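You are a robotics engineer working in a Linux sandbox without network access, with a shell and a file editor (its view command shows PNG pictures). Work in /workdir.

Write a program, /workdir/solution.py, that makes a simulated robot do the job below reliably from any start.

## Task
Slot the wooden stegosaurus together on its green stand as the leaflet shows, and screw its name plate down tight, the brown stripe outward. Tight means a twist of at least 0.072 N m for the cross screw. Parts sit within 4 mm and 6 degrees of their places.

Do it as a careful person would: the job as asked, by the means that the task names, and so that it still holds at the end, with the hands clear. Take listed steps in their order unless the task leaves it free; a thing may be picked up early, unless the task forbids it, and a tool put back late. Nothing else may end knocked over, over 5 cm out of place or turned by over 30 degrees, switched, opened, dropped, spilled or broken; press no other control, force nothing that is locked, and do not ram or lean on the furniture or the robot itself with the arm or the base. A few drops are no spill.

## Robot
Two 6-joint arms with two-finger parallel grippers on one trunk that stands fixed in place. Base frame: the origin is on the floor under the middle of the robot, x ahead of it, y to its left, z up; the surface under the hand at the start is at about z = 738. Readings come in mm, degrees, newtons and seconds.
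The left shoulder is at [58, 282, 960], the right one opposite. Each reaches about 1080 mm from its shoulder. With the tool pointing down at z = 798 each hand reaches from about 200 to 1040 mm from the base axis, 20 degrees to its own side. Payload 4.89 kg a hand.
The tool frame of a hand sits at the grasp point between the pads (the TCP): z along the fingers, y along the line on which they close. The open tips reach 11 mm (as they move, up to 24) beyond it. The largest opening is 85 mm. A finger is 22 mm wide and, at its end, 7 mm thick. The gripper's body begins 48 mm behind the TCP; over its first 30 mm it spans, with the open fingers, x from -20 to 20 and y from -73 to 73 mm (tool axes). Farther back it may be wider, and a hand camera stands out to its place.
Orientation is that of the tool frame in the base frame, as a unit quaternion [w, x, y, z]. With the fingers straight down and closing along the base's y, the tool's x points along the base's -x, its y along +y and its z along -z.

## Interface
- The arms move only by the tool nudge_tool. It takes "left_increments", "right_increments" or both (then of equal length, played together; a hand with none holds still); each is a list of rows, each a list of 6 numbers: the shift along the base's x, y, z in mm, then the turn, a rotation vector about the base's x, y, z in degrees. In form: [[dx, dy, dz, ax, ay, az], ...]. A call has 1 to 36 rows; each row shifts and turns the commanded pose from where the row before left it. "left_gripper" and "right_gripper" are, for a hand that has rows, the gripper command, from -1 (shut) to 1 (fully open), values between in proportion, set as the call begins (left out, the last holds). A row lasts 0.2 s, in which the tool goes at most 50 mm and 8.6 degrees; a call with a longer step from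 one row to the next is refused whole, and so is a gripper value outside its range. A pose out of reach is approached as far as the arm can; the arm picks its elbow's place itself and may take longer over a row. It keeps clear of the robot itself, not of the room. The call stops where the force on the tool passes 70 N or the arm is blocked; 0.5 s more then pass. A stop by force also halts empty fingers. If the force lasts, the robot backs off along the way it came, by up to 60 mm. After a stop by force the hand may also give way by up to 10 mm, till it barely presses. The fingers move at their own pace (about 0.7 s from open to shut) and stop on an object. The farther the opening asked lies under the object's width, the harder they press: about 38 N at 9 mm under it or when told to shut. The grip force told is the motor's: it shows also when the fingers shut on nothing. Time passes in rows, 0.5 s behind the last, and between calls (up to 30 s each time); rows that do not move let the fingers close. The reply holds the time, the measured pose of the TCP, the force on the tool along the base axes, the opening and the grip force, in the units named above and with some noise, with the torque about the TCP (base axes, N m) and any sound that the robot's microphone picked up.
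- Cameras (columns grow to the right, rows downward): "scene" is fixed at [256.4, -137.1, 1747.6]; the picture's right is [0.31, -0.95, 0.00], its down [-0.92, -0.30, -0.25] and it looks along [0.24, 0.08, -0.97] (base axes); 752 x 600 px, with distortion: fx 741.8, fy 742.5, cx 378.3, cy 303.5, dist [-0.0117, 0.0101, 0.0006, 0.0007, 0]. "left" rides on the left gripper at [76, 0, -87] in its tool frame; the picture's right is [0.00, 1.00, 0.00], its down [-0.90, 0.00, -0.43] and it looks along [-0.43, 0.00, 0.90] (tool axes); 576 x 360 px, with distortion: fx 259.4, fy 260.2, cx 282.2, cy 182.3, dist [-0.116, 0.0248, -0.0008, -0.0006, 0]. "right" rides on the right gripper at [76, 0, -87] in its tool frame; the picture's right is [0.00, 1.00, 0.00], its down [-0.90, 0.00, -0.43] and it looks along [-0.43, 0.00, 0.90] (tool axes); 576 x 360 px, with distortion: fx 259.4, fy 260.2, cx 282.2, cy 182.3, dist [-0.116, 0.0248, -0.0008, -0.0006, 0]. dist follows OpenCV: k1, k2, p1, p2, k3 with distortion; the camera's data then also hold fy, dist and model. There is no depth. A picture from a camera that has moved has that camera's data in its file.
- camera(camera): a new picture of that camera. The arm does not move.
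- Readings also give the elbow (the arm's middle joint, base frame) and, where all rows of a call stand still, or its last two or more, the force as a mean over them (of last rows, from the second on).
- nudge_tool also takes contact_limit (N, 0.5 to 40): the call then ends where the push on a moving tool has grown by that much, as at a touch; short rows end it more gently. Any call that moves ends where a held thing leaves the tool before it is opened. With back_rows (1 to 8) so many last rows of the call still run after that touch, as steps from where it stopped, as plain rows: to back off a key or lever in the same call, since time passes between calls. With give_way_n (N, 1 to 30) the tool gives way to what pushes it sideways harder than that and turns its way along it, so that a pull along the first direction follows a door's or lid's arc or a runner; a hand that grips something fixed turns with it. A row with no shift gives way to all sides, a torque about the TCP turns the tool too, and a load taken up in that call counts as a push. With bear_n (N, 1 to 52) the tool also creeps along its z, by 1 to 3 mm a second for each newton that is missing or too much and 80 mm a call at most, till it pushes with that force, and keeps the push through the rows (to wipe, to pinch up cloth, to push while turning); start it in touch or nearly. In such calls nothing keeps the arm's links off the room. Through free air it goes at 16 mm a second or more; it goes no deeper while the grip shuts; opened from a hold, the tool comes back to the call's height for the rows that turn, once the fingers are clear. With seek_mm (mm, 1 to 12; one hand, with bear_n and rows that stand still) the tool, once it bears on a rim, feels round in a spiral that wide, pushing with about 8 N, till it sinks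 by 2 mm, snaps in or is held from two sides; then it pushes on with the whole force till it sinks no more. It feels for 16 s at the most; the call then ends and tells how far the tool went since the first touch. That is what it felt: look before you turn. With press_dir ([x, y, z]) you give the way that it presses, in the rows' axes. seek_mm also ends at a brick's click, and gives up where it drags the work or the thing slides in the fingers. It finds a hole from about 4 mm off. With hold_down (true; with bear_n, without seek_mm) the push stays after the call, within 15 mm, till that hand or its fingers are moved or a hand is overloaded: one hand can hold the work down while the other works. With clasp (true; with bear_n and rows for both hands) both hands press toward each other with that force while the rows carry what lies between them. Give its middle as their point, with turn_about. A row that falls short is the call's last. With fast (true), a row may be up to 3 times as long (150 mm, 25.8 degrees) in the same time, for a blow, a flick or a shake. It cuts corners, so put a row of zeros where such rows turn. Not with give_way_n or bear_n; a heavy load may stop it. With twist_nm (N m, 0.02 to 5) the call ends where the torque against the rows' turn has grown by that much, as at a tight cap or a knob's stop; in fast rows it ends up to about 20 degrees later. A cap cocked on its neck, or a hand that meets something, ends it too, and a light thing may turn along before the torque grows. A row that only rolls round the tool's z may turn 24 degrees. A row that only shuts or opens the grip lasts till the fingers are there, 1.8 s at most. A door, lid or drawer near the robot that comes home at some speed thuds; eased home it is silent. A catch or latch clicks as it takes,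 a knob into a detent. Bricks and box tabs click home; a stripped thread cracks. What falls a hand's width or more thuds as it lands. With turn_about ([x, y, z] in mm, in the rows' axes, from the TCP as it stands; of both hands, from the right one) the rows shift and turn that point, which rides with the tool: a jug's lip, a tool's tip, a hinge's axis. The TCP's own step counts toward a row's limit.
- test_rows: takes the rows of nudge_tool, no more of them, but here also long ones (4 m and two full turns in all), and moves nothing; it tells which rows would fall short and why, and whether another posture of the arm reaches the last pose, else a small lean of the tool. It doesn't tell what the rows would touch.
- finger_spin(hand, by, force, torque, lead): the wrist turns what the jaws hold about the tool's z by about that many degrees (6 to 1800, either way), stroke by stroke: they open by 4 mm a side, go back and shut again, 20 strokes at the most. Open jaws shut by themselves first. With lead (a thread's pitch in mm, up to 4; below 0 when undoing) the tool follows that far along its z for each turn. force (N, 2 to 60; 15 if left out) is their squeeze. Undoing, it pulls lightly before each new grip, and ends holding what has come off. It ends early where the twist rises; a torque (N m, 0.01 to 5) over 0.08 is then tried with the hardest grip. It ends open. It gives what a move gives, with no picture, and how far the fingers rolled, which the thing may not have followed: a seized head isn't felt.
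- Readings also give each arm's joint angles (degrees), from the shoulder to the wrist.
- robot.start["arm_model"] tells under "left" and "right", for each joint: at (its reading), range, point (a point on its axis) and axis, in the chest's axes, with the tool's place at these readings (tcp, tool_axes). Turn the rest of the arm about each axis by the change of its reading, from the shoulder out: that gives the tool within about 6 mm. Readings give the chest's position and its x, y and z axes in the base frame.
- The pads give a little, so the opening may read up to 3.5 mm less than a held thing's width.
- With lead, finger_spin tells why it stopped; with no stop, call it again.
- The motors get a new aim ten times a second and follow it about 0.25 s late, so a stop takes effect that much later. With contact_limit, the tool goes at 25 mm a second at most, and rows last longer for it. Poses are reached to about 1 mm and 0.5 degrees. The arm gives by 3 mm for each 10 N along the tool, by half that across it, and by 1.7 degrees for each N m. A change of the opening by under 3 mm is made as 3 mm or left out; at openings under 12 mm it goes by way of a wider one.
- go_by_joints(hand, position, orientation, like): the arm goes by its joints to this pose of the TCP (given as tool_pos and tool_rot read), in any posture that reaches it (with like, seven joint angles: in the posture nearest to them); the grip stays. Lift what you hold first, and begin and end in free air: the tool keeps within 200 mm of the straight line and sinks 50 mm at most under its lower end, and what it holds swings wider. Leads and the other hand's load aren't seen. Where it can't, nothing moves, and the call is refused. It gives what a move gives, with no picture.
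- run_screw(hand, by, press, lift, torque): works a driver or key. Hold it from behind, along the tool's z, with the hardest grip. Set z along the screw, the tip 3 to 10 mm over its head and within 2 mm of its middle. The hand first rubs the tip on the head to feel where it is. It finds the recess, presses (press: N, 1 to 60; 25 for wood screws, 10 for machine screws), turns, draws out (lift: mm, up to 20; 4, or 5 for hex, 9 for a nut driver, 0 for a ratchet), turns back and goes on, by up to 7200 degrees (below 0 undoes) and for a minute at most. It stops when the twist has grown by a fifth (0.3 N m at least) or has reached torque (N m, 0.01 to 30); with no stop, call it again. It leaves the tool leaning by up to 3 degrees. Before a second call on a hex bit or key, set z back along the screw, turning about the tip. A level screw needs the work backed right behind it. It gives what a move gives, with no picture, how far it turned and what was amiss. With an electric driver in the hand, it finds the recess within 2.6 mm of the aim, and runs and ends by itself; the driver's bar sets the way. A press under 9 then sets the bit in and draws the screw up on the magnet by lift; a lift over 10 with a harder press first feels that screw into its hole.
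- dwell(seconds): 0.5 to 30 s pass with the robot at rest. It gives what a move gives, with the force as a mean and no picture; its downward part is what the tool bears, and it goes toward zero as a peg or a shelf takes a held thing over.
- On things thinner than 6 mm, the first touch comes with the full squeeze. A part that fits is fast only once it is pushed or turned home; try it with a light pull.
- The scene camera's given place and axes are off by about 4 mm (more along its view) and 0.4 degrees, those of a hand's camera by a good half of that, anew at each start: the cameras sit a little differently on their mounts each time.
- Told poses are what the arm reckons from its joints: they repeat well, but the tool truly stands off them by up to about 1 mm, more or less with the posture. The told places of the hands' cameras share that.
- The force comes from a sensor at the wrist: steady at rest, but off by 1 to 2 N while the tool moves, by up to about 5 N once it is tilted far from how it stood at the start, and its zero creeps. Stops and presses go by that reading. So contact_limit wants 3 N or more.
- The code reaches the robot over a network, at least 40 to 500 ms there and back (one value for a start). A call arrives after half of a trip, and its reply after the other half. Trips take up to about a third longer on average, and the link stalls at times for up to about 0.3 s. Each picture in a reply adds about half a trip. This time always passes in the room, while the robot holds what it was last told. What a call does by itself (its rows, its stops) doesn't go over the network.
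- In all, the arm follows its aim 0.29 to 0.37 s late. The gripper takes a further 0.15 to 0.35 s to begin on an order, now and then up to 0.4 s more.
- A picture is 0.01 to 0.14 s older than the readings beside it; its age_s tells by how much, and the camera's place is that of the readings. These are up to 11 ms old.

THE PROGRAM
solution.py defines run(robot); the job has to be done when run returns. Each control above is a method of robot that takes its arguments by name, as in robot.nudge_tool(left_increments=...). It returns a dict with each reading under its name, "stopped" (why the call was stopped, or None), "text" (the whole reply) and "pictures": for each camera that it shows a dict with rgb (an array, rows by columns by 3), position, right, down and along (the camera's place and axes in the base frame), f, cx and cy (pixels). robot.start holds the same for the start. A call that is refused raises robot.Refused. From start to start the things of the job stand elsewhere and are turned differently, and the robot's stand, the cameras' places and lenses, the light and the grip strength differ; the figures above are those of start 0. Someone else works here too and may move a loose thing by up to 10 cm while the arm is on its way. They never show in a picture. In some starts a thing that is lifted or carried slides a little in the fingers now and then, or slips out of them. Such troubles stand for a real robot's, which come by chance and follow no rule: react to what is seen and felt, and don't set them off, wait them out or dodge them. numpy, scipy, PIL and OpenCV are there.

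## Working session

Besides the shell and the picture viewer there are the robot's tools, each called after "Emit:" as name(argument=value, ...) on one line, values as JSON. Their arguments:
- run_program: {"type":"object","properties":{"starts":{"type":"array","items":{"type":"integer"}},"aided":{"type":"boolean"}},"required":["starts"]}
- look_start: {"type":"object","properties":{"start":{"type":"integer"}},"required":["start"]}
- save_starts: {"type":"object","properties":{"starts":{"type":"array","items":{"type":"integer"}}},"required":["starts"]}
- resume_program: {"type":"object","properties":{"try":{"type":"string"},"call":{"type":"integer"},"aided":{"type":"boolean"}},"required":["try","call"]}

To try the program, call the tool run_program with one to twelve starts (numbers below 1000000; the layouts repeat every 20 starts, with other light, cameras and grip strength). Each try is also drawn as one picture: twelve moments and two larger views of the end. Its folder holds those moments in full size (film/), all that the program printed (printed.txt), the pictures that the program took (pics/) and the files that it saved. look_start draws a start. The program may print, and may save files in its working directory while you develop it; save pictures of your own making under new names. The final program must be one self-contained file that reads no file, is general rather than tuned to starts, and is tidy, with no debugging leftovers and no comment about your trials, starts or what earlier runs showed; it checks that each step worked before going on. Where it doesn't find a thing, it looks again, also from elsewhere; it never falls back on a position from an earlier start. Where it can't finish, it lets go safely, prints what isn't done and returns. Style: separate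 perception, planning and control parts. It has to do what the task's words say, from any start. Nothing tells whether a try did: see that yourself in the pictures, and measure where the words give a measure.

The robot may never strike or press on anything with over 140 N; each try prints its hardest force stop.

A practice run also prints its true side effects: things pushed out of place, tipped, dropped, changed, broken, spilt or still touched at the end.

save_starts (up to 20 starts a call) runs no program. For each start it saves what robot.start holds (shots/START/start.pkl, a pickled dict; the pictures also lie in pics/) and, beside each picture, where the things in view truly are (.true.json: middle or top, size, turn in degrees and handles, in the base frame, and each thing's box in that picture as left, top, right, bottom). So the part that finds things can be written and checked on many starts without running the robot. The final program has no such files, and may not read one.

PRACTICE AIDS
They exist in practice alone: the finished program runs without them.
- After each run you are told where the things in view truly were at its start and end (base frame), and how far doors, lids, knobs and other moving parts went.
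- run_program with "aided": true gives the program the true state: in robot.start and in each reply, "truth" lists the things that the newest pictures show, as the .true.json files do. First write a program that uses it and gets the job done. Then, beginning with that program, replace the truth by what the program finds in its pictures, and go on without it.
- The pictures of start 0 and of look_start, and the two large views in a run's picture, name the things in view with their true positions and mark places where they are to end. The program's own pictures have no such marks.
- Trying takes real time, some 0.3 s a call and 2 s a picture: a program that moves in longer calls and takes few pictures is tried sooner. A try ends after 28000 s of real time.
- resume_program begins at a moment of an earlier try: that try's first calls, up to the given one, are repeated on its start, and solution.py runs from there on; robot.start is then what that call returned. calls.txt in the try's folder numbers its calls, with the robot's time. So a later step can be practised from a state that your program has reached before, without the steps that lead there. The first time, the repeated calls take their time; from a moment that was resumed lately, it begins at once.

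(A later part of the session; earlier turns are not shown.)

```bash
cd /workdir/w && cat src/35_search.py
```

```text
# ======================================================================================
# Perception: finding things
# ======================================================================================

# Evidence from which a thing is taken to be where it was fitted, and from which no other place is tried.
LIKELY, SURE = 0.24, 0.38


class Chart:
    """A square of the table's plan, onto whose levels the pictures are laid."""

    CELL, COARSE = 3.0, 6

    def __init__(self, pictures, middle, span):
        self.pictures, self.count = pictures, int(2 * span / self.CELL / self.COARSE) * self.COARSE
        self.corner = np.asarray(middle, float)[:2] - span
        self._layers, self._levels = {}, {}

    def _layer(self, z):
        """For each picture, the pixel that shows each cell of the level, and that pixel's weight."""
        if z not in self._layers:
            ticks = (np.arange(0, self.count, self.COARSE) + (self.COARSE - 1) / 2) * self.CELL
            x, y = np.meshgrid(ticks + self.corner[0], ticks + self.corner[1])
            self._layers[z] = [np.float32(p.project(np.dstack([x, y, np.full_like(x, z)]))) for p in self.pictures]
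        maps = [cv2.resize(coarse, (self.count, self.count)) for coarse in self._layers[z]]
        return [(pixels, sample(picture.open_view, pixels)) for picture, pixels in zip(self.pictures, maps)]

    def level(self, colour, z):
        """For each cell of the level, the share of the pictures that have the colour there."""
        z = 4 * round(z / 4)
        if (colour, z) not in self._levels:
            self._levels = {key: level for key, level in self._levels.items() if key[0] == colour}
            layer = self._layer(z)
            votes = sum(sample(p.tint(colour), pixels) * weight for p, (pixels, weight) in zip(self.pictures, layer))
            self._levels[colour, z] = votes / (sum(weight for _, weight in layer) + 0.7)
        return self._levels[colour, z]

    def fill(self, shape, pose):
        """The share of the shape at this pose that has its colour."""
        points = apply(pose, shape.faces[::max(1, len(shape.faces) // 40)])
        cells = np.clip(np.int32(np.round((points[:, :2] - self.corner) / self.CELL)), 0, self.count - 1)
        return np.mean([self.level(shape.colour, z)[row, column] for (column, row), z in zip(cells, points[:, 2])])

    def _match(self, colour, points, weights):
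        total = np.zeros((self.count, self.count), np.float32)
        for (x, y, z), weight in zip(points, weights):
            dx, dy = (int(np.clip(round(v / self.CELL), 1 - self.count, self.count - 1)) for v in (x, y))
            here = np.s_[max(-dy, 0):self.count - max(dy, 0), max(-dx, 0):self.count - max(dx, 0)]
            there = np.s_[max(dy, 0):self.count + min(dy, 0), max(dx, 0):self.count + min(dx, 0)]
            total[here] += np.float32(weight) * self.level(colour, z)[there]
        return total

    def guesses(self, shape, rest, count):
        """The poses, turned and shifted from the resting one, at which the shape best fills a patch of its colour."""
        random = np.random.default_rng(0)
        halo = shape.points + 7 * unit(shape.left + shape.right)
        halo = halo[cdist(halo, shape.cloud).min(1) > 6]
        inside = np.vstack([shape.faces, shape.points - unit(shape.left + shape.right)])
        if not shape.tinted.all():
            inside = shape.points[shape.tinted]
        lowest = apply(rest, shape.points)[:, 2].min()
        inside, halo = (random.permutation(p[p[:, 2] < lowest + 105])[:70] for p in (apply(rest, inside), apply(rest, halo)))
        weights = np.r_[np.full(len(inside), 1 / len(inside)), np.full(len(halo), -0.8 / len(halo))]
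        peaks = []
        for yaw in np.arange(0, 360, 6 if shape.radius > 60 else 15):
            score = self._match(shape.colour, apply(turn(z=yaw), np.vstack([inside, halo])), weights)
            for _ in range(count):
                _, best, _, cell = cv2.minMaxLoc(score)
                peaks.append((best, shift(*(self.corner + self.CELL * np.array(cell))) @ turn(z=yaw) @ rest))
                cv2.circle(score, cell, 6, -1, -1)
        chosen = []
        for score, pose in sorted(peaks, key=lambda peak: -peak[0])[:40 * count]:
            if len(chosen) < count and score > 0.05 and all(np.any(np.greater(gap(pose, p), (16, 28))) for p in chosen):
                chosen.append(pose)
        return chosen


def best_pictures(body, pictures, others, count):
    """The pictures that show the most of the body, and largest."""
    cloud = body.cloud[::max(1, len(body.shape.cloud) // 60)]
    others = [other for other in others if other is not body]
    worth = np.array([picture.shows(cloud, others).mean() / norm(picture.eye - body.middle) for picture in pictures])
    return [pictures[i] for i in np.argsort(-worth)[:count] if worth[i] > 0]


def evidence(body, pictures, others):
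    """From 0 to about 0.7: how well the pictures bear out the body's edges and its colour."""
    shape, score = body.shape, agreement(body, pictures, others)
    if not shape.colour or not score:
        return score
    points = apply(body.pose, shape.faces if shape.tinted.all() else shape.points[shape.tinted])
    tints = [sample(p.tint(shape.colour), p.project(points)[None])[0, p.shows(points, {body, *others})] for p in pictures]
    return score * float(ramp(np.concatenate(tints + [[0]]).mean(), 0.08, 0.4))


def likeliest(name, guesses, pictures, others, spread=(3, 3, 0.5, 0, 0, 4)):
    """The body that is fitted from the guess that the pictures bear out best, and how well they do."""
    best, most = None, 0.0
    for pose in guesses:
        body = Body(name, shape_of(name), pose)
        views = best_pictures(body, pictures, others, 5)
        level = inverse(pose) @ shift(*body.middle)
        Fit([body], views, [Freedom([body], spread, level)], others).search().refine()
        score = evidence(body, views, others)
        if score > most and is_possible(body, others):
            best, most = body, score
    return best, most


def is_possible(body, others):
    """Whether the body has room of its own and, if it is the leaflet, faces the robot from beyond the rest."""
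    if body.name == "leaflet":
        return body.pose[0, 1] > 0.5 and all(apply(inverse(body.pose), other.middle)[1] < 0 for other in others)
    return not any(overlap(body, other) for other in others)


def overlap(body, other):
    """Whether most of the body lies inside the other one."""
    if norm(body.middle - other.middle) > other.shape.radius:
        return False
    points = apply(inverse(other.pose), body.cloud)
    return np.mean(np.min([block.distance(points) for block in other.shape.blocks], axis=0) < 1.5) > 0.8


def distinct(shape, poses):
    """The poses without those at which the shape fills much the same space as at an earlier one."""
    kept = []
    for pose in poses:
        cloud = apply(pose, shape.cloud[::7])
        if all(cdist(cloud, apply(other, shape.cloud)).min(1).max() > 7 for other in kept):
            kept.append(pose)
    return kept


def stripe_contrast(plate, pictures, others):
    """How much darker the plate is where its stripe should be than along its other long edge."""
    lines = [apply(plate.pose, [(x, y, PLATE_HEIGHT) for x in range(-44, 45, 4)]) for y in (-STRIPE_Y, STRIPE_Y)]
    ratios = [[0.0]]
    for picture in pictures:
        stripe, plain = (sample(picture.rgb, picture.project(line)[None])[0, :, 1] + 1 for line in lines)
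        ratios.append(np.log(plain / stripe)[picture.shows(lines[0], others) & picture.shows(lines[1], others)])
    return float(np.median(np.concatenate(ratios)))


def right_way_round(plate, pictures, others):
    """The plate's pose with its stripe where the pictures show it; with none in sight it lies face down."""
    contrast = stripe_contrast(plate, best_pictures(plate, pictures, others, 4), others)
    if abs(contrast) < 0.15:
        return plate.pose @ shift(z=PLATE_HEIGHT) @ turn(x=180)
    return plate.pose if contrast > 0 else plate.pose @ turn(z=180)


def green_patches(pictures, level):
    """The middles of the green patches that may be the stand, the likeliest first."""
    patches = []
    for picture in pictures:
        for outline in cv2.findContours(np.uint8(picture.tint("green") > 0.5), cv2.RETR_EXTERNAL, cv2.CHAIN_APPROX_NONE)[0]:
            plan = picture.on_level(outline[:, 0], level)
            share = cv2.contourArea(np.float32(plan[:, :2])) / (STAND_LENGTH * STAND_WIDTH)
            if len(outline) > 40 and 0.15 < share < 1.5 and 200 < plan[:, 0].mean() < 1100:
                patches.append((abs(share - 1), plan.mean(0)))
    return [middle for _, middle in sorted(patches, key=lambda patch: patch[0])]


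def weighted_median(values, weights):
    order = np.argsort(values, axis=0)
    running = np.cumsum(np.take_along_axis(weights, order, 0), axis=0)
    middle = np.take_along_axis(order, np.argmax(running >= running[-1] / 2, axis=0)[None], 0)
    return np.take_along_axis(values, middle, 0)[0]


def table_marks(pictures, points, bodies):
    """For a grid of points on the table: how rough, how unlike its surround, how coloured and how often seen each is."""
    layers, views = [], []
    for picture in pictures:
        rgb = cv2.GaussianBlur(picture.rgb, (0, 0), 0.6)
        grey = rgb.mean(2)
        window = 2 * int(np.clip(16 * picture.focal[0] / (picture.eye[2] - points[0, 0, 2]), 8, 40)) + 1
        ground = np.float32(cv2.medianBlur(np.uint8(np.clip(grey, 0, 255)), window))
        rough = np.sqrt(np.maximum(cv2.cornerMinEigenVal(np.log(grey + 20), window // 8 * 2 + 1), 0)) * window
        unlike = np.abs(grey - ground) / (ground + 1) * (ground > 35)
        coloured = np.ptp(cv2.GaussianBlur(rgb, (0, 0), 1), axis=2) / (rgb.max(2) + 15)
        view = picture.open_view.copy()
        for body in bodies:
            for block in body.shape.blocks:
                picture.blank(view, apply(body.pose, block.skin(8)))
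        pixels = picture.project(points)
        layers.append(sample(np.dstack([rough, unlike, coloured]), pixels))
        views.append(sample(cv2.erode(view, np.ones((7, 7), np.uint8)), pixels) > 0.99)
    weights = [np.float32(view / norm(points - picture.eye) ** 3) for view, picture in zip(views, pictures)]
    rows = [weighted_median(np.array(values), np.dstack([shares] * 3)) for values, shares in zip(zip(*layers), zip(*weights))]
    return [*cv2.split(np.array(rows)), np.float32(sum(views))]


def glints(pictures, middle, span, bodies, count, views=3):
    """The places of small, rough, colourless things on the bare table, the clearest first."""
    cell = 1.5
    ticks = np.arange(-span, span, cell)
    points = np.dstack([*np.meshgrid(ticks, ticks), np.zeros((len(ticks),) * 2)]) + middle
    rough, unlike, coloured, seen = table_marks(pictures, points, bodies)

    def around(plan, blur, radius=0, percentile=50):
        plan = cv2.GaussianBlur(plan, (0, 0), blur / cell)
        steps = {tuple(np.int32(np.round(heading(angle)[:2] * radius / cell))) for angle in range(0, 360, 20)}
        return np.percentile([np.roll(plan, step, (0, 1)) for step in steps], percentile, axis=0)

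    score = np.maximum(np.minimum(around(rough, 2.5), 4.5) - around(rough * (seen > 0), 1.5, 17, 80), 0)
    score *= np.minimum(around(unlike, 3), 0.3) / (1 + 3 * around(unlike * (seen > 0), 1, 14, 80))
    score *= ramp(np.maximum(around(coloured, 2), around(coloured * (seen > 0), 1, 14, 80)), 0.2, 0.1)
    score *= cv2.erode(seen, cv2.getStructuringElement(cv2.MORPH_ELLIPSE, (13, 13))) >= views
    places = []
    for _ in range(count):
        _, best, _, spot = cv2.minMaxLoc(score)
        places += [points[spot[1], spot[0]]] * (best > 0.15)
        glints.scores.append(best) #DEV
        cv2.circle(score, spot, 9, 0, -1)
    return places
glints.scores = [] #DEV


def lying_screw(place, yaw):
    """The pose of a screw that lies on the table with its middle at this place and its tip that way."""
    return shift(*place) @ turn(z=yaw) @ turn(y=-78) @ shift(z=-SCREW_LENGTH / 2)


def resting_poses(name, level, fallen):
    """The poses, but for place and yaw, in which a thing is set out on the table, or lies on a level after a fall."""
    if not fallen:
        heights = {"stand": STAND_HEIGHT, "backbone": REST_FLOOR, "screwdriver": DRIVER_FLOOR, "name plate": PLATE_SHELF}
        return [shift(z=level + heights.get(name, RACK_FLOOR * (name in RACKED)))]
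    turns = {"backbone": [turn(x=90), turn(x=-90)], "head": [turn(x=angle) for angle in (0, 90, -90, 180)] + [turn(y=90)],
             "screwdriver": [turn(y=80)], "name plate": [turn()]}.get(name, [turn(y=90)])
    return [shift(z=level - apply(pose, shape_of(name).points)[:, 2].min()) @ pose for pose in turns]


def hints(name, bodies):
    """Where a thing is likely to be, given the holders and the held things that are known."""
    def slots(rack):
        return RACK_PITCH * (np.arange(len(RACKS[rack])) - (len(RACKS[rack]) - 1) / 2)

    offsets = {}
    if name in RACKS:
        offsets = {part: [shift(x, 0, -RACK_FLOOR) for x in slots(name)] for part in RACKS[name]}
    elif name in RACKED:
        offsets = {rack: [shift(x, 0, RACK_FLOOR) for x in slots(rack)] for rack in RACKS}
    elif name == "backbone rest":
        offsets = {"backbone": [shift(z=-REST_FLOOR)]}
    elif name == "fittings stand":
        offsets = {"screwdriver": [turn(z=yaw) @ shift(-DRIVER_X, 0, -DRIVER_FLOOR) for yaw in range(0, 360, 8)]}
    elif name == "name plate":
        offsets = {"fittings stand": [shift(PLATE_X, 0, PLATE_SHELF) @ turn(z=yaw) for yaw in (0, 180)]}
    return [bodies[other].pose @ offset for other in offsets if other in bodies for offset in offsets[other]]


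def find(name, chart, world, fallen=False):
    """The body of that name, if the chart's pictures show it."""
    shape, others = shape_of(name), world.besides(world.bodies.get(name))
    guesses = sorted(hints(name, world.bodies), key=lambda pose: -chart.fill(shape, pose))
    best, most = likeliest(name, distinct(shape, guesses[:16])[:6], chart.pictures, others)
    levels = [(world.table, False)] + [(world.table, True), (world.table + STAND_HEIGHT, True)] * fallen
    for level, lying in levels:
        for rest in resting_poses(name, level, lying):
            if most < SURE:
                spread = (3, 3, 4, 7, 7, 5) if lying else (3, 3, 0.5, 0, 0, 4)
                body, score = likeliest(name, distinct(shape, chart.guesses(shape, rest, 8))[:5], chart.pictures, others, spread)
                best, most = (body, score) if score > most else (best, most)
    note("find", name, most, best and best.pose) #DEV
    if most < LIKELY:
        return None
    if name == "name plate":
        best.pose = right_way_round(best, chart.pictures, others)
    return best


def find_stand(picture, near, table):
    """The stand in a picture from a camera that isn't calibrated yet, over a table of uncertain height."""
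    guesses = Chart([picture], near, 300).guesses(SHAPES["stand"], shift(z=table + STAND_HEIGHT), 4)
    stand, _ = likeliest("stand", guesses, [picture], [], (4, 4, 12, 0, 0, 3))
    if stand:
        stand, score = likeliest("stand", [stand.pose, stand.pose @ turn(z=180)], [picture], [], (3, 3, 6, 0, 0, 2))
        note("stand", score, stand.pose) #DEV
        if score > LIKELY:
            return stand
    return None


def calibrate(stand, pictures, height_spread):
    """Fits the stand and the mount of the camera that took the pictures; gives the mount's correction, or None."""
    mount = Freedom(pictures, (2, 2, 3, 0.3, 0.3, 0.3), separately=True)
    fit = Fit([stand], pictures, [Freedom([stand], (3, 3, height_spread, 0, 0, 2)), mount]).search().refine((4, 3, 2, 1.5, 1))
    turned = Body("stand", stand.shape, stand.pose @ turn(z=180))
    if agreement(turned, pictures) > agreement(stand, pictures):
        stand.pose = turned.pose
    fit.refine((1, 0.8, 0.8))
    note("calibrated", stand.pose, inverse(pictures[0].told) @ pictures[0].pose, np.array([agreement(stand, [p]) for p in pictures])) #DEV
    if min(agreement(stand, [picture]) for picture in pictures) < LIKELY:
        return None
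    return inverse(pictures[0].told) @ pictures[0].pose


def refit(body, pictures, world):
    """Fits a body anew near where it was, first along with what it sits in, and gives the evidence for it."""
    others, level = world.besides(), inverse(body.pose) @ shift(*body.middle)
    sway = 90 / body.shape.radius
    fitted = [body, body.base] if body.base else [body]
    Fit(fitted, pictures, [Freedom(dict.fromkeys([body, *world.group(body)]), (1.5, 1.5, 0.3, 0, 0, sway), level)], others).search().refine()
    Fit([body], pictures, [Freedom([body], (0.7, 0.7, 0.3, 0.5, 0.5, sway / 3), level)], others).refine()
    return evidence(body, pictures, others)


def find_screw(name, place, pictures, others):
    """The screw that lies at about this place, if close pictures show one."""
    guesses = [lying_screw(place, yaw) for yaw in range(0, 360, 30)]
    screw, score = likeliest(name, guesses, pictures, others, (2, 2, 0.3, 0, 0, 10))
    note("screw", place, score, screw and screw.pose) #DEV
    return screw if score > LIKELY else None


def fit_load(hand, own, watching, world):
    load, others, pictures = hand.load, world.besides(), own + watching
    pads = inverse(hand.hold) @ shift(z=finger_reach(hand.opening) - 6)
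    trials = []
    for scale in (0.5, 1.5, 4):
        load.pose = hand.pose @ hand.hold
        slide = Freedom([load], scale * np.array([2, 0, 2, 0, 4, 0]), pads)
        Fit([load], pictures, [slide], others).search().search().refine()
        trials.append((evidence(load, pictures, others) - 0.015 * scale, load.pose))
        if trials[-1][0] > SURE:
            break
    score, load.pose = max(trials, key=lambda trial: trial[0])
    hand.hold = inverse(hand.pose) @ load.pose
    return score


def sight_in(hand, own, watching, group, world, loose=()):
    """Fits what the hand holds, and the group of bodies that it is bound for, as the hand's own camera has them.

    Gives the evidence for the load and for the group's first body.
    """
    load, others, pictures = hand.load, world.besides(), own + watching
    pads = inverse(hand.hold) @ shift(z=finger_reach(hand.opening) - 6)
    for scale in (1, 2.5):
        Fit(group[:1], pictures, [Freedom(group, scale * np.array([2, 2, 0.3, 0, 0, 1]))], others).search().refine((1.5,))
        if evidence(group[0], pictures, others) > SURE:
            break
    freedoms = [Freedom(group, (1.5, 1.5, 1, 0.2, 0.2, 0.7))] + [Freedom([p], (1, 1, 1, 0.3, 0.3, 0.3)) for p in watching]
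    Fit(group[:1], pictures, freedoms, others).refine((2, 1.2))
    trials = []
    for scale in (0.5, 1.5, 4):
        load.pose = hand.pose @ hand.hold
        slide = Freedom([load], scale * np.array([2, 0, 2, 0, 4, 0]), pads)
        Fit([load], pictures, [slide], others).search().search().refine()
        trials.append((evidence(load, pictures, others) - 0.015 * scale, load.pose))
        if trials[-1][0] > SURE:
            break
    load.pose = max(trials, key=lambda trial: trial[0])[1]
    freedoms += [Freedom([load], (1, 0.3, 1, 0.5, 2, 0.5), pads)] + [Freedom([body], (0.4, 0.4, 0.5, 0.7, 0.7, 0.5)) for body in loose]
    Fit([load, group[0], *loose], pictures, freedoms, others).refine((1.2, 0.8, 0.7))
    note("sighted", load.name, inverse(pads) @ inverse(hand.hold) @ inverse(hand.pose) @ load.pose @ pads, np.array([t[0] for t in trials]), np.array([evidence(b, [p], others) for b in (load, group[0]) for p in pictures])) #DEV
    hand.hold = inverse(hand.pose) @ load.pose
    return evidence(load, pictures, others), evidence(group[0], pictures, others)
```

```bash
cd /workdir/w && cat src/45_chain.py src/46_room.py src/47_plan.py
```

```text
# ======================================================================================
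# Planning: reach, free space, viewpoints and grips
# ======================================================================================
class Chain:
    """The joints of one arm, kept in the posture that it starts in."""

    def __init__(self, model, chest):
        self.used = [i for i, axis in enumerate(model["axis"]) if norm(axis) > 0.5]
        self.rest = np.array(model["at"], float)[self.used]
        self.limits = np.array(model["range"], float)[self.used] + [5, -5]
        self.limits[2, 1], self.limits[4] = 152, (25, 150)
        self.points = apply(chest, np.array(model["point"])[self.used])
        self.axes = unit(np.array(model["axis"])[self.used]) @ chest[:3, :3].T
        self.rest_tool = chest @ frame(model["tcp"], model["tool_axes"][2], model["tool_axes"][1])

    def forward(self, joints):
        """The tool's pose, and a point on and the direction of each joint's axis."""
        motion, points, axes = np.eye(4), [], []
        for point, axis, angle in zip(self.points, self.axes, joints - self.rest):
            points.append(apply(motion, point))
            axes.append(motion[:3, :3] @ axis)
            step = turn(*axis * angle)
            step[:3, 3] = point - step[:3, :3] @ point
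            motion = motion @ step
        return motion @ self.rest_tool, np.array(points), np.array(axes)

    def solve(self, pose, strict=True):
        """Joint angles for a tool pose, or None where the arm can't take it."""
        joints = self.rest.copy()
        for _ in range(40):
            tool, points, axes = self.forward(joints)
            miss = np.r_[(pose[:3, 3] - tool[:3, 3]) / 300, np.cross(tool[:3, 2], pose[:3, 2])]
            if norm(miss) < 1e-4:
                break
            swing = axes[:5] - np.outer(axes[:5] @ tool[:3, 2], tool[:3, 2])
            slope = np.c_[np.cross(axes[:5], tool[:3, 3] - points[:5]) / 300, swing].T
            step = np.linalg.solve(slope.T @ slope + 1e-4 * np.eye(5), slope.T @ miss)
            joints[:5] += np.degrees(step) * min(1.0, 0.5 / np.abs(step).max())
        roll = np.arctan2(np.cross(tool[:3, 0], pose[:3, 0]) @ axes[5], tool[:3, 0] @ pose[:3, 0])
        joints[5] = (joints[5] + np.degrees(roll) + 180) % 360 - 180
        within = np.all(joints >= self.limits[:, 0]) and np.all(joints <= self.limits[:, 1])
        return joints if not strict or (within and norm(miss) < 1e-3) else None

    def way(self, start, end, step, swing):
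        """Poses on the straight line from start to end, rolling the way round that the wrist can."""
        distance, angle = gap(start, end)
        first, last = self.solve(start, False), self.solve(end, False)
        if angle < 25 and abs(first[5] - last[5]) < 120:
            count = int(max(1, np.ceil(distance / step), np.ceil(angle / swing)))
            return [blend(start, end, (i + 1) / count) for i in range(count)]
        errors = [inverse(self.forward(joints)[0]) @ pose for joints, pose in ((first, start), (last, end))]
        count = int(max(np.ceil(distance / step), np.ceil(angle / swing), 1))
        while True:
            poses = []
            for share in np.linspace(0, 1, count + 1):
                pose = self.forward(first + share * (last - first))[0] @ blend(*errors, share)
                pose[:3, 3] = start[:3, 3] + share * (end[:3, 3] - start[:3, 3])
                poses.append(pose)
            widest = max(gap(a, b)[1] for a, b in zip(poses, poses[1:]))
            if widest <= swing:
                return poses[1:]
            count = int(np.ceil(count * widest / swing))



class Hand:
    """The state of an arm: its gripper, its camera, its load with that one's pose in the tool frame, and where it is bound."""

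    LINK_RADIUS = 58.0

    def __init__(self, side, start):
        self.side, self.outward = side, 1 if side == "left" else -1
        chest = frame(start["chest position"], start["chest axes"][2], start["chest axes"][1])
        self.chain = Chain(start["arm_model"][side], chest)
        self.load = self.hold = self.bound = None
        self.read(start)
        self.lens = start["pictures"][side]
        self.mount, self.correction = inverse(self.pose) @ camera_pose(self.lens), np.eye(4)

    def read(self, reply):
        self.pose = shift(*reply[f"{self.side}_tool_pos"])
        self.pose[:3, :3] = Rotation.from_quat(np.roll(reply[f"{self.side}_tool_rot"], -1)).as_matrix()
        self.width = float(reply[f"{self.side}_width"])
        self.opening = float(np.clip(round(self.width), 0, FULL_OPENING))
        self.force = np.array(reply[f"{self.side}_contact_force"], float)
        self.torque = np.array(reply[f"{self.side}_torque"], float)
        if self.load:
            self.load.pose = self.pose @ self.hold

    def limbs(self, joints):
        """Points along the middle of the upper arm, of the forearm and of the wrist."""
        corners = self.chain.forward(joints)[1]
        upper_arm = [corners[0], corners[1], corners[2] + corners[1] - corners[0], corners[2]]
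        return [np.vstack([np.linspace(a, b, int(norm(b - a) / 40) + 2) for a, b in zip(line, line[1:])])
                for line in (upper_arm, corners[2:4], corners[3:])]

    def balls(self, pose):
        """The arm as an obstacle: rows of x, y, z and radius."""
        limbs = np.vstack(self.limbs(self.chain.solve(pose, strict=False)))
        return np.vstack([as_balls(apply(pose, hand_skin(self.opening)), 8), as_balls(limbs, self.LINK_RADIUS + 15)])

    def screens(self, other, pose=None):
        """The blocks of both hands that may stand in the view of this one's camera."""
        pose = self.pose if pose is None else pose
        own = [(block.moved(pose), 0.4 if i < 2 else 2.0) for i, block in enumerate(hand_blocks(self.opening)[:-3])]
        return own + [(block.moved(other.pose), 0.8 if i < 2 else 2.5) for i, block in enumerate(hand_blocks(other.opening))]


def as_balls(points, radius):
    return np.c_[points, np.full(len(points), radius)]


class World:
    """All that is known: the height of the table, the bodies by name, and the two hands."""

    def __init__(self, hands):
        self.hands, self.table, self.bodies = hands, USUAL_TABLE, {}
        self.bench = shift(600, 0, USUAL_TABLE)
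        self.fence = as_balls(np.linspace((0, 0, 700), (0, 0, 1300), 20), 60)

    def fence_off(self):
        """Marks the workplaces to either side as taken: by low things in front and by tall ones at the back."""
        stand, leaflet = self.bodies["stand"], self.bodies.get("leaflet")
        yaws = [bearing(body.pose[:3, 0]) % 180 - 90 for body in (stand, leaflet) if body]
        self.bench = shift(*stand.middle[:2], self.table) @ turn(z=np.mean(yaws))
        grid = itertools.product(range(-160, 480, 40), range(460, 800, 40), range(0, 300, 40), (1, -1))
        points = [(x, side * y, z) for x, y, z, side in grid if z < 1.4 * (x - 150) or (z == 0 and y > 500)]
        self.fence = np.vstack([self.fence, as_balls(apply(self.bench, points), 30)])

    def parking(self, hand):
        return pointing_down([430, hand.outward * 480, self.table + 340])

    def other(self, hand):
        return self.hands[hand is self.hands[0]]

    def besides(self, *bodies):
        return [body for body in self.bodies.values() if body not in bodies]

    def group(self, body):
        """What the body sits in, or else the body itself, followed by all that sits in that."""
        base = body.base or body
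        return [base] + [other for other in self.bodies.values() if other.base is base]

    def enter(self, body):
        """Takes note of a body that was found; what sat in it before is taken to have moved with it."""
        known = self.bodies.setdefault(body.name, body)
        for other in self.bodies.values():
            if other.base is known:
                other.pose = body.pose @ inverse(known.pose) @ other.pose
        known.pose, holder = body.pose, self.bodies.get(HOLDERS.get(body.name))
        upright = known.pose[2, 2] > 0.99
        known.base = holder if holder and upright and holder.shape.box.distance(known.pose[None, :3, 3])[0] < 0 else None
        return known


class Room:
    """The free space of one hand: among the bodies and the other arm, which is taken to be parked if the hand is alone."""

    MARGIN = 14.0

    def __init__(self, world, hand, without=(), alone=False):
        self.world, self.hand = world, hand
        bodies = world.besides(hand.load, *without)
        balls = [as_balls(body.cloud, 12 if body.name == "leaflet" else 0) for body in bodies]
        other = world.other(hand)
        poses = [world.parking(other)] if alone else [other.pose, other.bound]
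        self.balls = np.vstack([world.fence, *balls, *[other.balls(pose) for pose in poses if pose is not None]])

    def clearance(self, pose, opening=None, loaded=True):
        """The least distance from the arm and its load to anything else; far below zero out of reach."""
        hand = self.hand
        joints = hand.chain.solve(pose)
        if joints is None:
            return -1000.0
        opening = hand.opening if opening is None else opening
        upper_arm, forearm, wrist = hand.limbs(joints)
        skin, links = apply(pose, hand_skin(opening)), np.vstack([forearm, wrist])
        least = min(skin[:, 2].min(), links[:, 2].min() - hand.LINK_RADIUS) - self.world.table
        least = min(least, min(cdist(skin, upper_arm).min(), cdist(wrist, upper_arm).min() - hand.LINK_RADIUS) - 85)
        high = self.balls[self.balls[:, 2] + self.balls[:, 3] > links[:, 2].min() - 2 * hand.LINK_RADIUS]
        if len(high):
            least = min(least, (cdist(links, high[:, :3]) - high[:, 3]).min() - hand.LINK_RADIUS)
        points = apply(inverse(pose), self.balls[:, :3])
        blocks = hand_blocks(opening) + ([hand.load.shape.box.moved(hand.hold)] if hand.load and loaded else [])
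        for block in blocks:
            near = norm(points - block.middle) - self.balls[:, 3] < block.radius + 2 * self.MARGIN
            if near.any():
                least = min(least, (block.distance(points[near]) - self.balls[near, 3]).min())
        return float(min(least, 2 * self.MARGIN))

    def is_free(self, start, end, margin):
        return all(self.clearance(pose) >= margin for pose in self.hand.chain.way(start, end, 22, 12))

    def _above(self, pose, height):
        """The pose at that height, drawn in or pushed out as far as the arm's reach demands."""
        inward = unit((self.hand.chain.points[0] - pose[:3, 3]) * (1, 1, 0))
        for distance in (0, 15, 30, -30, 60, -60, 100, 150):
            higher = shift(*(distance * inward + (height - pose[2, 3]) * UP)) @ pose
            if self.hand.chain.solve(higher) is not None:
                return higher
        return pose

    def route(self, goal):
        """The corners of a free way to the goal, as low as may be, or None."""
        start = self.hand.pose
        leave, arrive = (min(self.clearance(pose) - 1.5, self.MARGIN / 2) for pose in (start, goal))
        if arrive < -3:
            return None
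        short = gap(start, goal)[0] < 60
        if self.is_free(start, goal, min(leave, arrive) if short else self.MARGIN):
            return [goal]
        lowest = max(start[2, 3], goal[2, 3])
        for height in np.arange(lowest, max(lowest + 1, self.world.table + 430), 30):
            up, over = self._above(start, height), self._above(goal, height)
            if self.is_free(up, over, self.MARGIN) and self.is_free(start, up, leave) and self.is_free(over, goal, arrive):
                return [up, over, goal]
        return None

    def _outlooks(self, target, eye, yaws):
        """Tool poses that have the target in view from this eye, each with a cost."""
        mount = self.hand.mount
        for yaw, across, down in itertools.product(yaws, (0, -0.45, 0.45), (-0.15, -0.38)):
            upright = pointing_down([0, 0, 0], yaw)
            ray, wanted = (upright @ mount)[:3, :3] @ unit([across, down, 1]), unit(target - eye)
            lean = angle_between(ray, wanted)
            if lean < 50:
                pose = turn(*unit(np.cross(ray, wanted)) * lean) @ upright
                pose = shift(*(eye - (pose @ mount)[:3, 3])) @ pose
                yield lean / 30 + 1.5 * abs(across) - down + gap(pose, self.hand.pose)[1] / 120, pose

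    def viewpoint(self, points, stations, subject=None, share=0.7, yaws=range(-180, 180, 30)):
        """A free pose from which the hand's camera sees that share of the points, else the most, else None.

        A station is the camera's bearing, elevation and distance from the points; earlier ones are preferred.
        """
        target, hand = (points.min(0) + points.max(0)) / 2, self.hand
        options = []
        for rank, (azimuth, elevation, distance) in enumerate(stations):
            eye = target + distance * (np.cos(np.radians(elevation)) * heading(azimuth) + np.sin(np.radians(elevation)) * UP)
            outlooks = sorted(self._outlooks(target, eye, yaws), key=lambda option: option[0])[:14]
            options += [(cost + 0.4 * rank, pose) for cost, pose in outlooks]
        best, most = None, 0.0 if share else -1.0
        for _, pose in sorted(options, key=lambda option: option[0]):
            if self.clearance(pose) < self.MARGIN + 2:
                continue
            camera = Camera(hand.lens, pose @ hand.mount, hand.screens(self.world.other(hand), pose))
            seen = camera.shows(points, self.world.besides(subject)).mean()
            if seen > most + 0.05 and self.route(pose):
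                best, most = pose, seen
                if seen >= share:
                    break
        return best


class Grip:
    """A way to hold a part: the tool's pose in the part's frame. A low one has the tips on what the part lies on."""

    def __init__(self, tool, width, cost=0.0, low=False):
        self.tool, self.width, self.cost, self.low = tool, width, cost, low
        self.opening = float(round(width + 13))


def pinches(spot, approach, closing, width, cost=0.0, rolls=(0,), beyond=8.0, low=False):
    """Grips whose tips reach so far beyond a spot, rolled about it, with the camera on either side."""
    closing, grips = np.array(closing, float), []
    for roll, side in itertools.product(sorted({*rolls, *np.negative(rolls)}), (1, -1)):
        way = turn(*closing * roll)[:3, :3] @ approach
        tool = frame(spot + way * (beyond - finger_reach(width)), way, side * closing)
        grips.append(Grip(tool, width, cost + abs(roll) / 15, low))
    return grips


@functools.cache
def grips_of(name):
    x, y, _ = np.eye(3)
    shape, rolls, grips = shape_of(name), (0, 12, 24, 36, 46), []
    top = shape.box.high[2]
    if name == "backbone":
        for along in (14, -16, 46, -46, 80):
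            spot = (along, 0, np.interp(along, list(BACK_LINE), list(BACK_LINE.values())) - 15)
            grips += pinches(spot, -UP, y, BOARD, abs(along - 14) / 25, rolls)
        for side, (along, height, width) in itertools.product((y, -y), ((16, 56.6, 45.5), (60, 53, 41))):
            grips += pinches((along, 0, height), side, UP, width, 2 + along / 50, beyond=1.8, low=True)
    elif name in RACKED:
        if name == "tail spikes":
            spots = [(0, side * across, height) for across, height in ((16, 33), (19, 38), (21, 41)) for side in (1, -1)]
        else:
            spots = [(0, 0, top - depth) for depth in ((14,) if name.endswith("legs") else (13, 10, 7))]
        for spot in spots:
            grips += pinches(spot, -UP, x, BOARD, (spot[2] - spots[0][2]) / 6, rolls)
        width = 2 * shape.points[shape.points[:, 2] < 9, 1].max()
        for side in (x, -x):
            grips += pinches((0, 0, 4), side, y, width, 2, beyond=1.8, low=True)
    elif name == "head":
        for way in (-UP, UP, x, -x):
            grips += pinches((4, 0, 13), way, y, 22, 0, rolls[:4])
        for way in (-UP, y, -y):
            grips += pinches((0, 0, 8), way, x, 46, 3, rolls[:3], beyond=4)
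    elif name == "name plate":
        for way, along in itertools.product((-UP, UP), (0, 30, -30)):
            grips += pinches((along, 0, PLATE_HEIGHT / 2), way, y, 22, abs(along) / 10, beyond=1.2)
            grips += pinches((along, 0, PLATE_HEIGHT / 2) - 6.5 * way, way, y, 22, 3 + abs(along) / 10, (45,), beyond=0)
    elif name == "screwdriver":
        for closing, width in ((x, 32.5), (y, 34.3)):
            grips += pinches((0, 0, 70), -UP, closing, width)
            for way in (np.cross(closing, UP), np.cross(UP, closing)):
                grips += pinches((0, 0, 44), way, closing, 26.5, 3, beyond=7)
    else:
        lying = inverse(lying_screw([0, 0, 0], 0))
        grips += pinches(apply(lying, (10.5, 0, 0)), -lying[:3, 2], y, 4.0, beyond=2.5, low=True)
        grips += pinches((0, 0, SCREW_LENGTH - 2), -UP, x, SCREW_HEAD, 0, (0, 8, 16), beyond=2.5)
    return sorted(grips, key=lambda grip: grip.cost)


class Seat:
    """Where a part belongs: on which body and at what pose on it.

    The part meets its fit depth above that pose, and has to come straight down from rise above it.
    """

    def __init__(self, base, pose, depth, rise, turns=(0, 180), mates=()):
        self.base, self.depth, self.rise = base, depth, rise
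        self.mates = ("backbone",) if base == "backbone" else mates
        self.poses = [pose @ turn(z=yaw) for yaw in turns]

    def goals(self, world):
        return [world.bodies[self.base].pose @ pose for pose in self.poses]


def rib_seat(name, along):
    shape = SHAPES[name]
    notch_end = shape.points[np.abs(shape.points[:, 1]) < 2, 2].min()
    return Seat("backbone", shift(along, 0, BACK_LINE[along] - NOTCH_DEPTH - notch_end), NOTCH_DEPTH, notch_end + 26)


ANY_WAY = range(0, 360, 45)
SEATS = {
    "name plate": Seat("stand", shift(0, HOLE_Y), 0, 18, (0,)),
    "screw 1": Seat("stand", shift(-HOLE_X, HOLE_Y, -3), 7, 24, ANY_WAY, ["name plate"]),
    "screw 2": Seat("stand", shift(HOLE_X, HOLE_Y, -3), 7, 24, ANY_WAY, ["name plate"]),
    "screwdriver": Seat("fittings stand", shift(DRIVER_X, 0, DRIVER_FLOOR), DRIVER_RIM - DRIVER_FLOOR, 48, ANY_WAY),
    "short legs": Seat("stand", shift(-SLOT_X, SLOT_Y, -SLOT_DEPTH), SLOT_DEPTH, SLOT_DEPTH + 16),
    "tall legs": Seat("stand", shift(SLOT_X, SLOT_Y, -SLOT_DEPTH), SLOT_DEPTH, SLOT_DEPTH + 16),
    "backbone": Seat("stand", shift(0, SLOT_Y, 44.3 - SLOT_DEPTH), NOTCH_DEPTH, 40, (0,), ["short legs", "tall legs"]),
    "red rib": rib_seat("red rib", -32),
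    "orange rib": rib_seat("orange rib", 0),
    "yellow rib": rib_seat("yellow rib", 32),
    "blue rib": rib_seat("blue rib", 96),
    "tail spikes": rib_seat("tail spikes", 128),
    "head": Seat("backbone", shift(NECK_X - SOCKET_X, 0, NECK_TOP - SOCKET_DEPTH), SOCKET_DEPTH, SOCKET_DEPTH + 16, (0,)),
}


def access_cost(room, grip, pose, rise):
    """What it costs to have the open hand at a grip on a part at this pose, and to go straight up from there."""
    tool = pose @ grip.tool
    if tool[2, 2] > -0.66 or (grip.low and tool[2, 2] > -0.9):
        return np.inf
    corners = apply(tool, [(side * FINGER_WIDTH / 2, 0, finger_reach(grip.width)) for side in (1, -1)])
    if corners[:, 2].min() < room.world.table - 1.5:
        return np.inf
    least = np.inf
    for height in (2, rise / 3, rise):
        least = min(least, room.clearance(raised(tool, height), grip.opening, loaded=False))
        if least < 0.8:
            return np.inf
    joints = room.hand.chain.solve(raised(tool, rise))
    return 0.4 * max(0.0, 6 - least) + abs(joints[5]) / 200 + ramp(joints[2], 70, 0) + ramp(abs(joints[5]), 140, 170)


class Stage:
    """One hand's share in carrying a part: with this grip, it takes the part to that pose."""

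    def __init__(self, hand, grip, pose):
        self.hand, self.grip, self.pose = hand, grip, pose


class Carry:
    """Plans how a part gets from where it is to one of some goals: in one hand, or from hand to hand."""

    LIFT, STAND_OFF = 40.0, 40.0

    def __init__(self, world, part, goals, rise):
        self.world, self.part, self.goals, self.rise = world, part, goals, rise
        self.rooms = {hand: Room(world, hand, without=[part], alone=True) for hand in world.hands}
        self.options = [(hand, grip) for grip in grips_of(part.name) for hand in world.hands]
        held = [(hand, Grip(inverse(hand.hold), hand.width)) for hand in world.hands if hand.load is part]
        self.firsts = held or self.options
        self.taking, self.putting = functools.cache(self._taking), functools.cache(self._putting)

    def _taking(self, hand, grip):
        return 0.0 if hand.load is self.part else access_cost(self.rooms[hand], grip, self.part.pose, self.LIFT)

    def _putting(self, hand, grip):
        costs = [access_cost(self.rooms[hand], grip, goal, self.rise) for goal in self.goals]
        return min(costs), self.goals[int(np.argmin(costs))]

    def direct(self):
        best, least = None, np.inf
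        for hand, grip in self.firsts:
            if grip.cost < least and grip.cost + self.taking(hand, grip) < least:
                cost, goal = self.putting(hand, grip)
                cost += grip.cost + self.taking(hand, grip)
                best, least = ([Stage(hand, grip, goal)], cost) if cost < least else (best, least)
        return best

    def passed_on(self):
        takers = [option for option in self.firsts if self.taking(*option) < np.inf]
        pairs = [(a[1].cost + b[1].cost + self.taking(*a) + self.putting(*b)[0], *a, *b)
                 for a in takers for b in self.options if a[0] is not b[0] and self.putting(*b)[0] < np.inf]
        for _, giver, first, taker, second in sorted(pairs, key=lambda pair: pair[0])[:60]:
            meeting = self._meeting(giver, first, taker, second) if self._fit_together(first, second) else None
            if meeting is not None:
                return [Stage(giver, first, meeting), Stage(taker, second, self.putting(taker, second)[1])]
        return None

    @staticmethod
    def _fit_together(first, second):
        """Whether both hands can be on the part at once."""
        if not 60 < angle_between(first.tool[:3, 2], second.tool[:3, 2]) < 140:
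            return False
        skin = np.vstack([block.skin(5) for block in hand_blocks(first.opening)])
        points = apply(inverse(second.tool) @ first.tool, skin)
        return all(block.distance(points).min() > 1.5 for block in hand_blocks(second.opening))

    def _meeting(self, giver, first, taker, second):
        """A pose of the part, low over the table if it may be, at which both hands lean in to it from their sides."""
        a, b = first.tool[:3, 2], second.tool[:3, 2]
        in_part = frame((first.tool[:3, 3] + second.tool[:3, 3]) / 2, a + b, giver.outward * (b - a))
        x, y, _ = self.world.bodies["stand"].middle
        for back, height, share, pitch in itertools.product((0, 100, 220), (130, 190, 260), (0.7, 0), (0, 25)):
            pose = pointing_down([max(x - back, 430), share * y, self.world.table + height], 0, pitch) @ inverse(in_part)
            tools = {giver: pose @ first.tool, taker: pose @ second.tool}
            if all(self.rooms[hand].clearance(tools[hand] @ shift(z=-off), grip.opening, loaded=False) > Room.MARGIN + 6
                   for hand, grip in ((giver, first), (taker, second)) for off in (0, self.STAND_OFF)):
                links = [np.vstack(hand.limbs(hand.chain.solve(tool))) for hand, tool in tools.items()]
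                cloud = apply(pose, self.part.shape.cloud[::5])
                free = min(cdist(cloud, self.rooms[giver].balls[:, :3]).min(), cloud[:, 2].min() - self.world.table)
                if cdist(*links).min() > 2 * Hand.LINK_RADIUS + 40 and free > 35:
                    return pose
        return None
```

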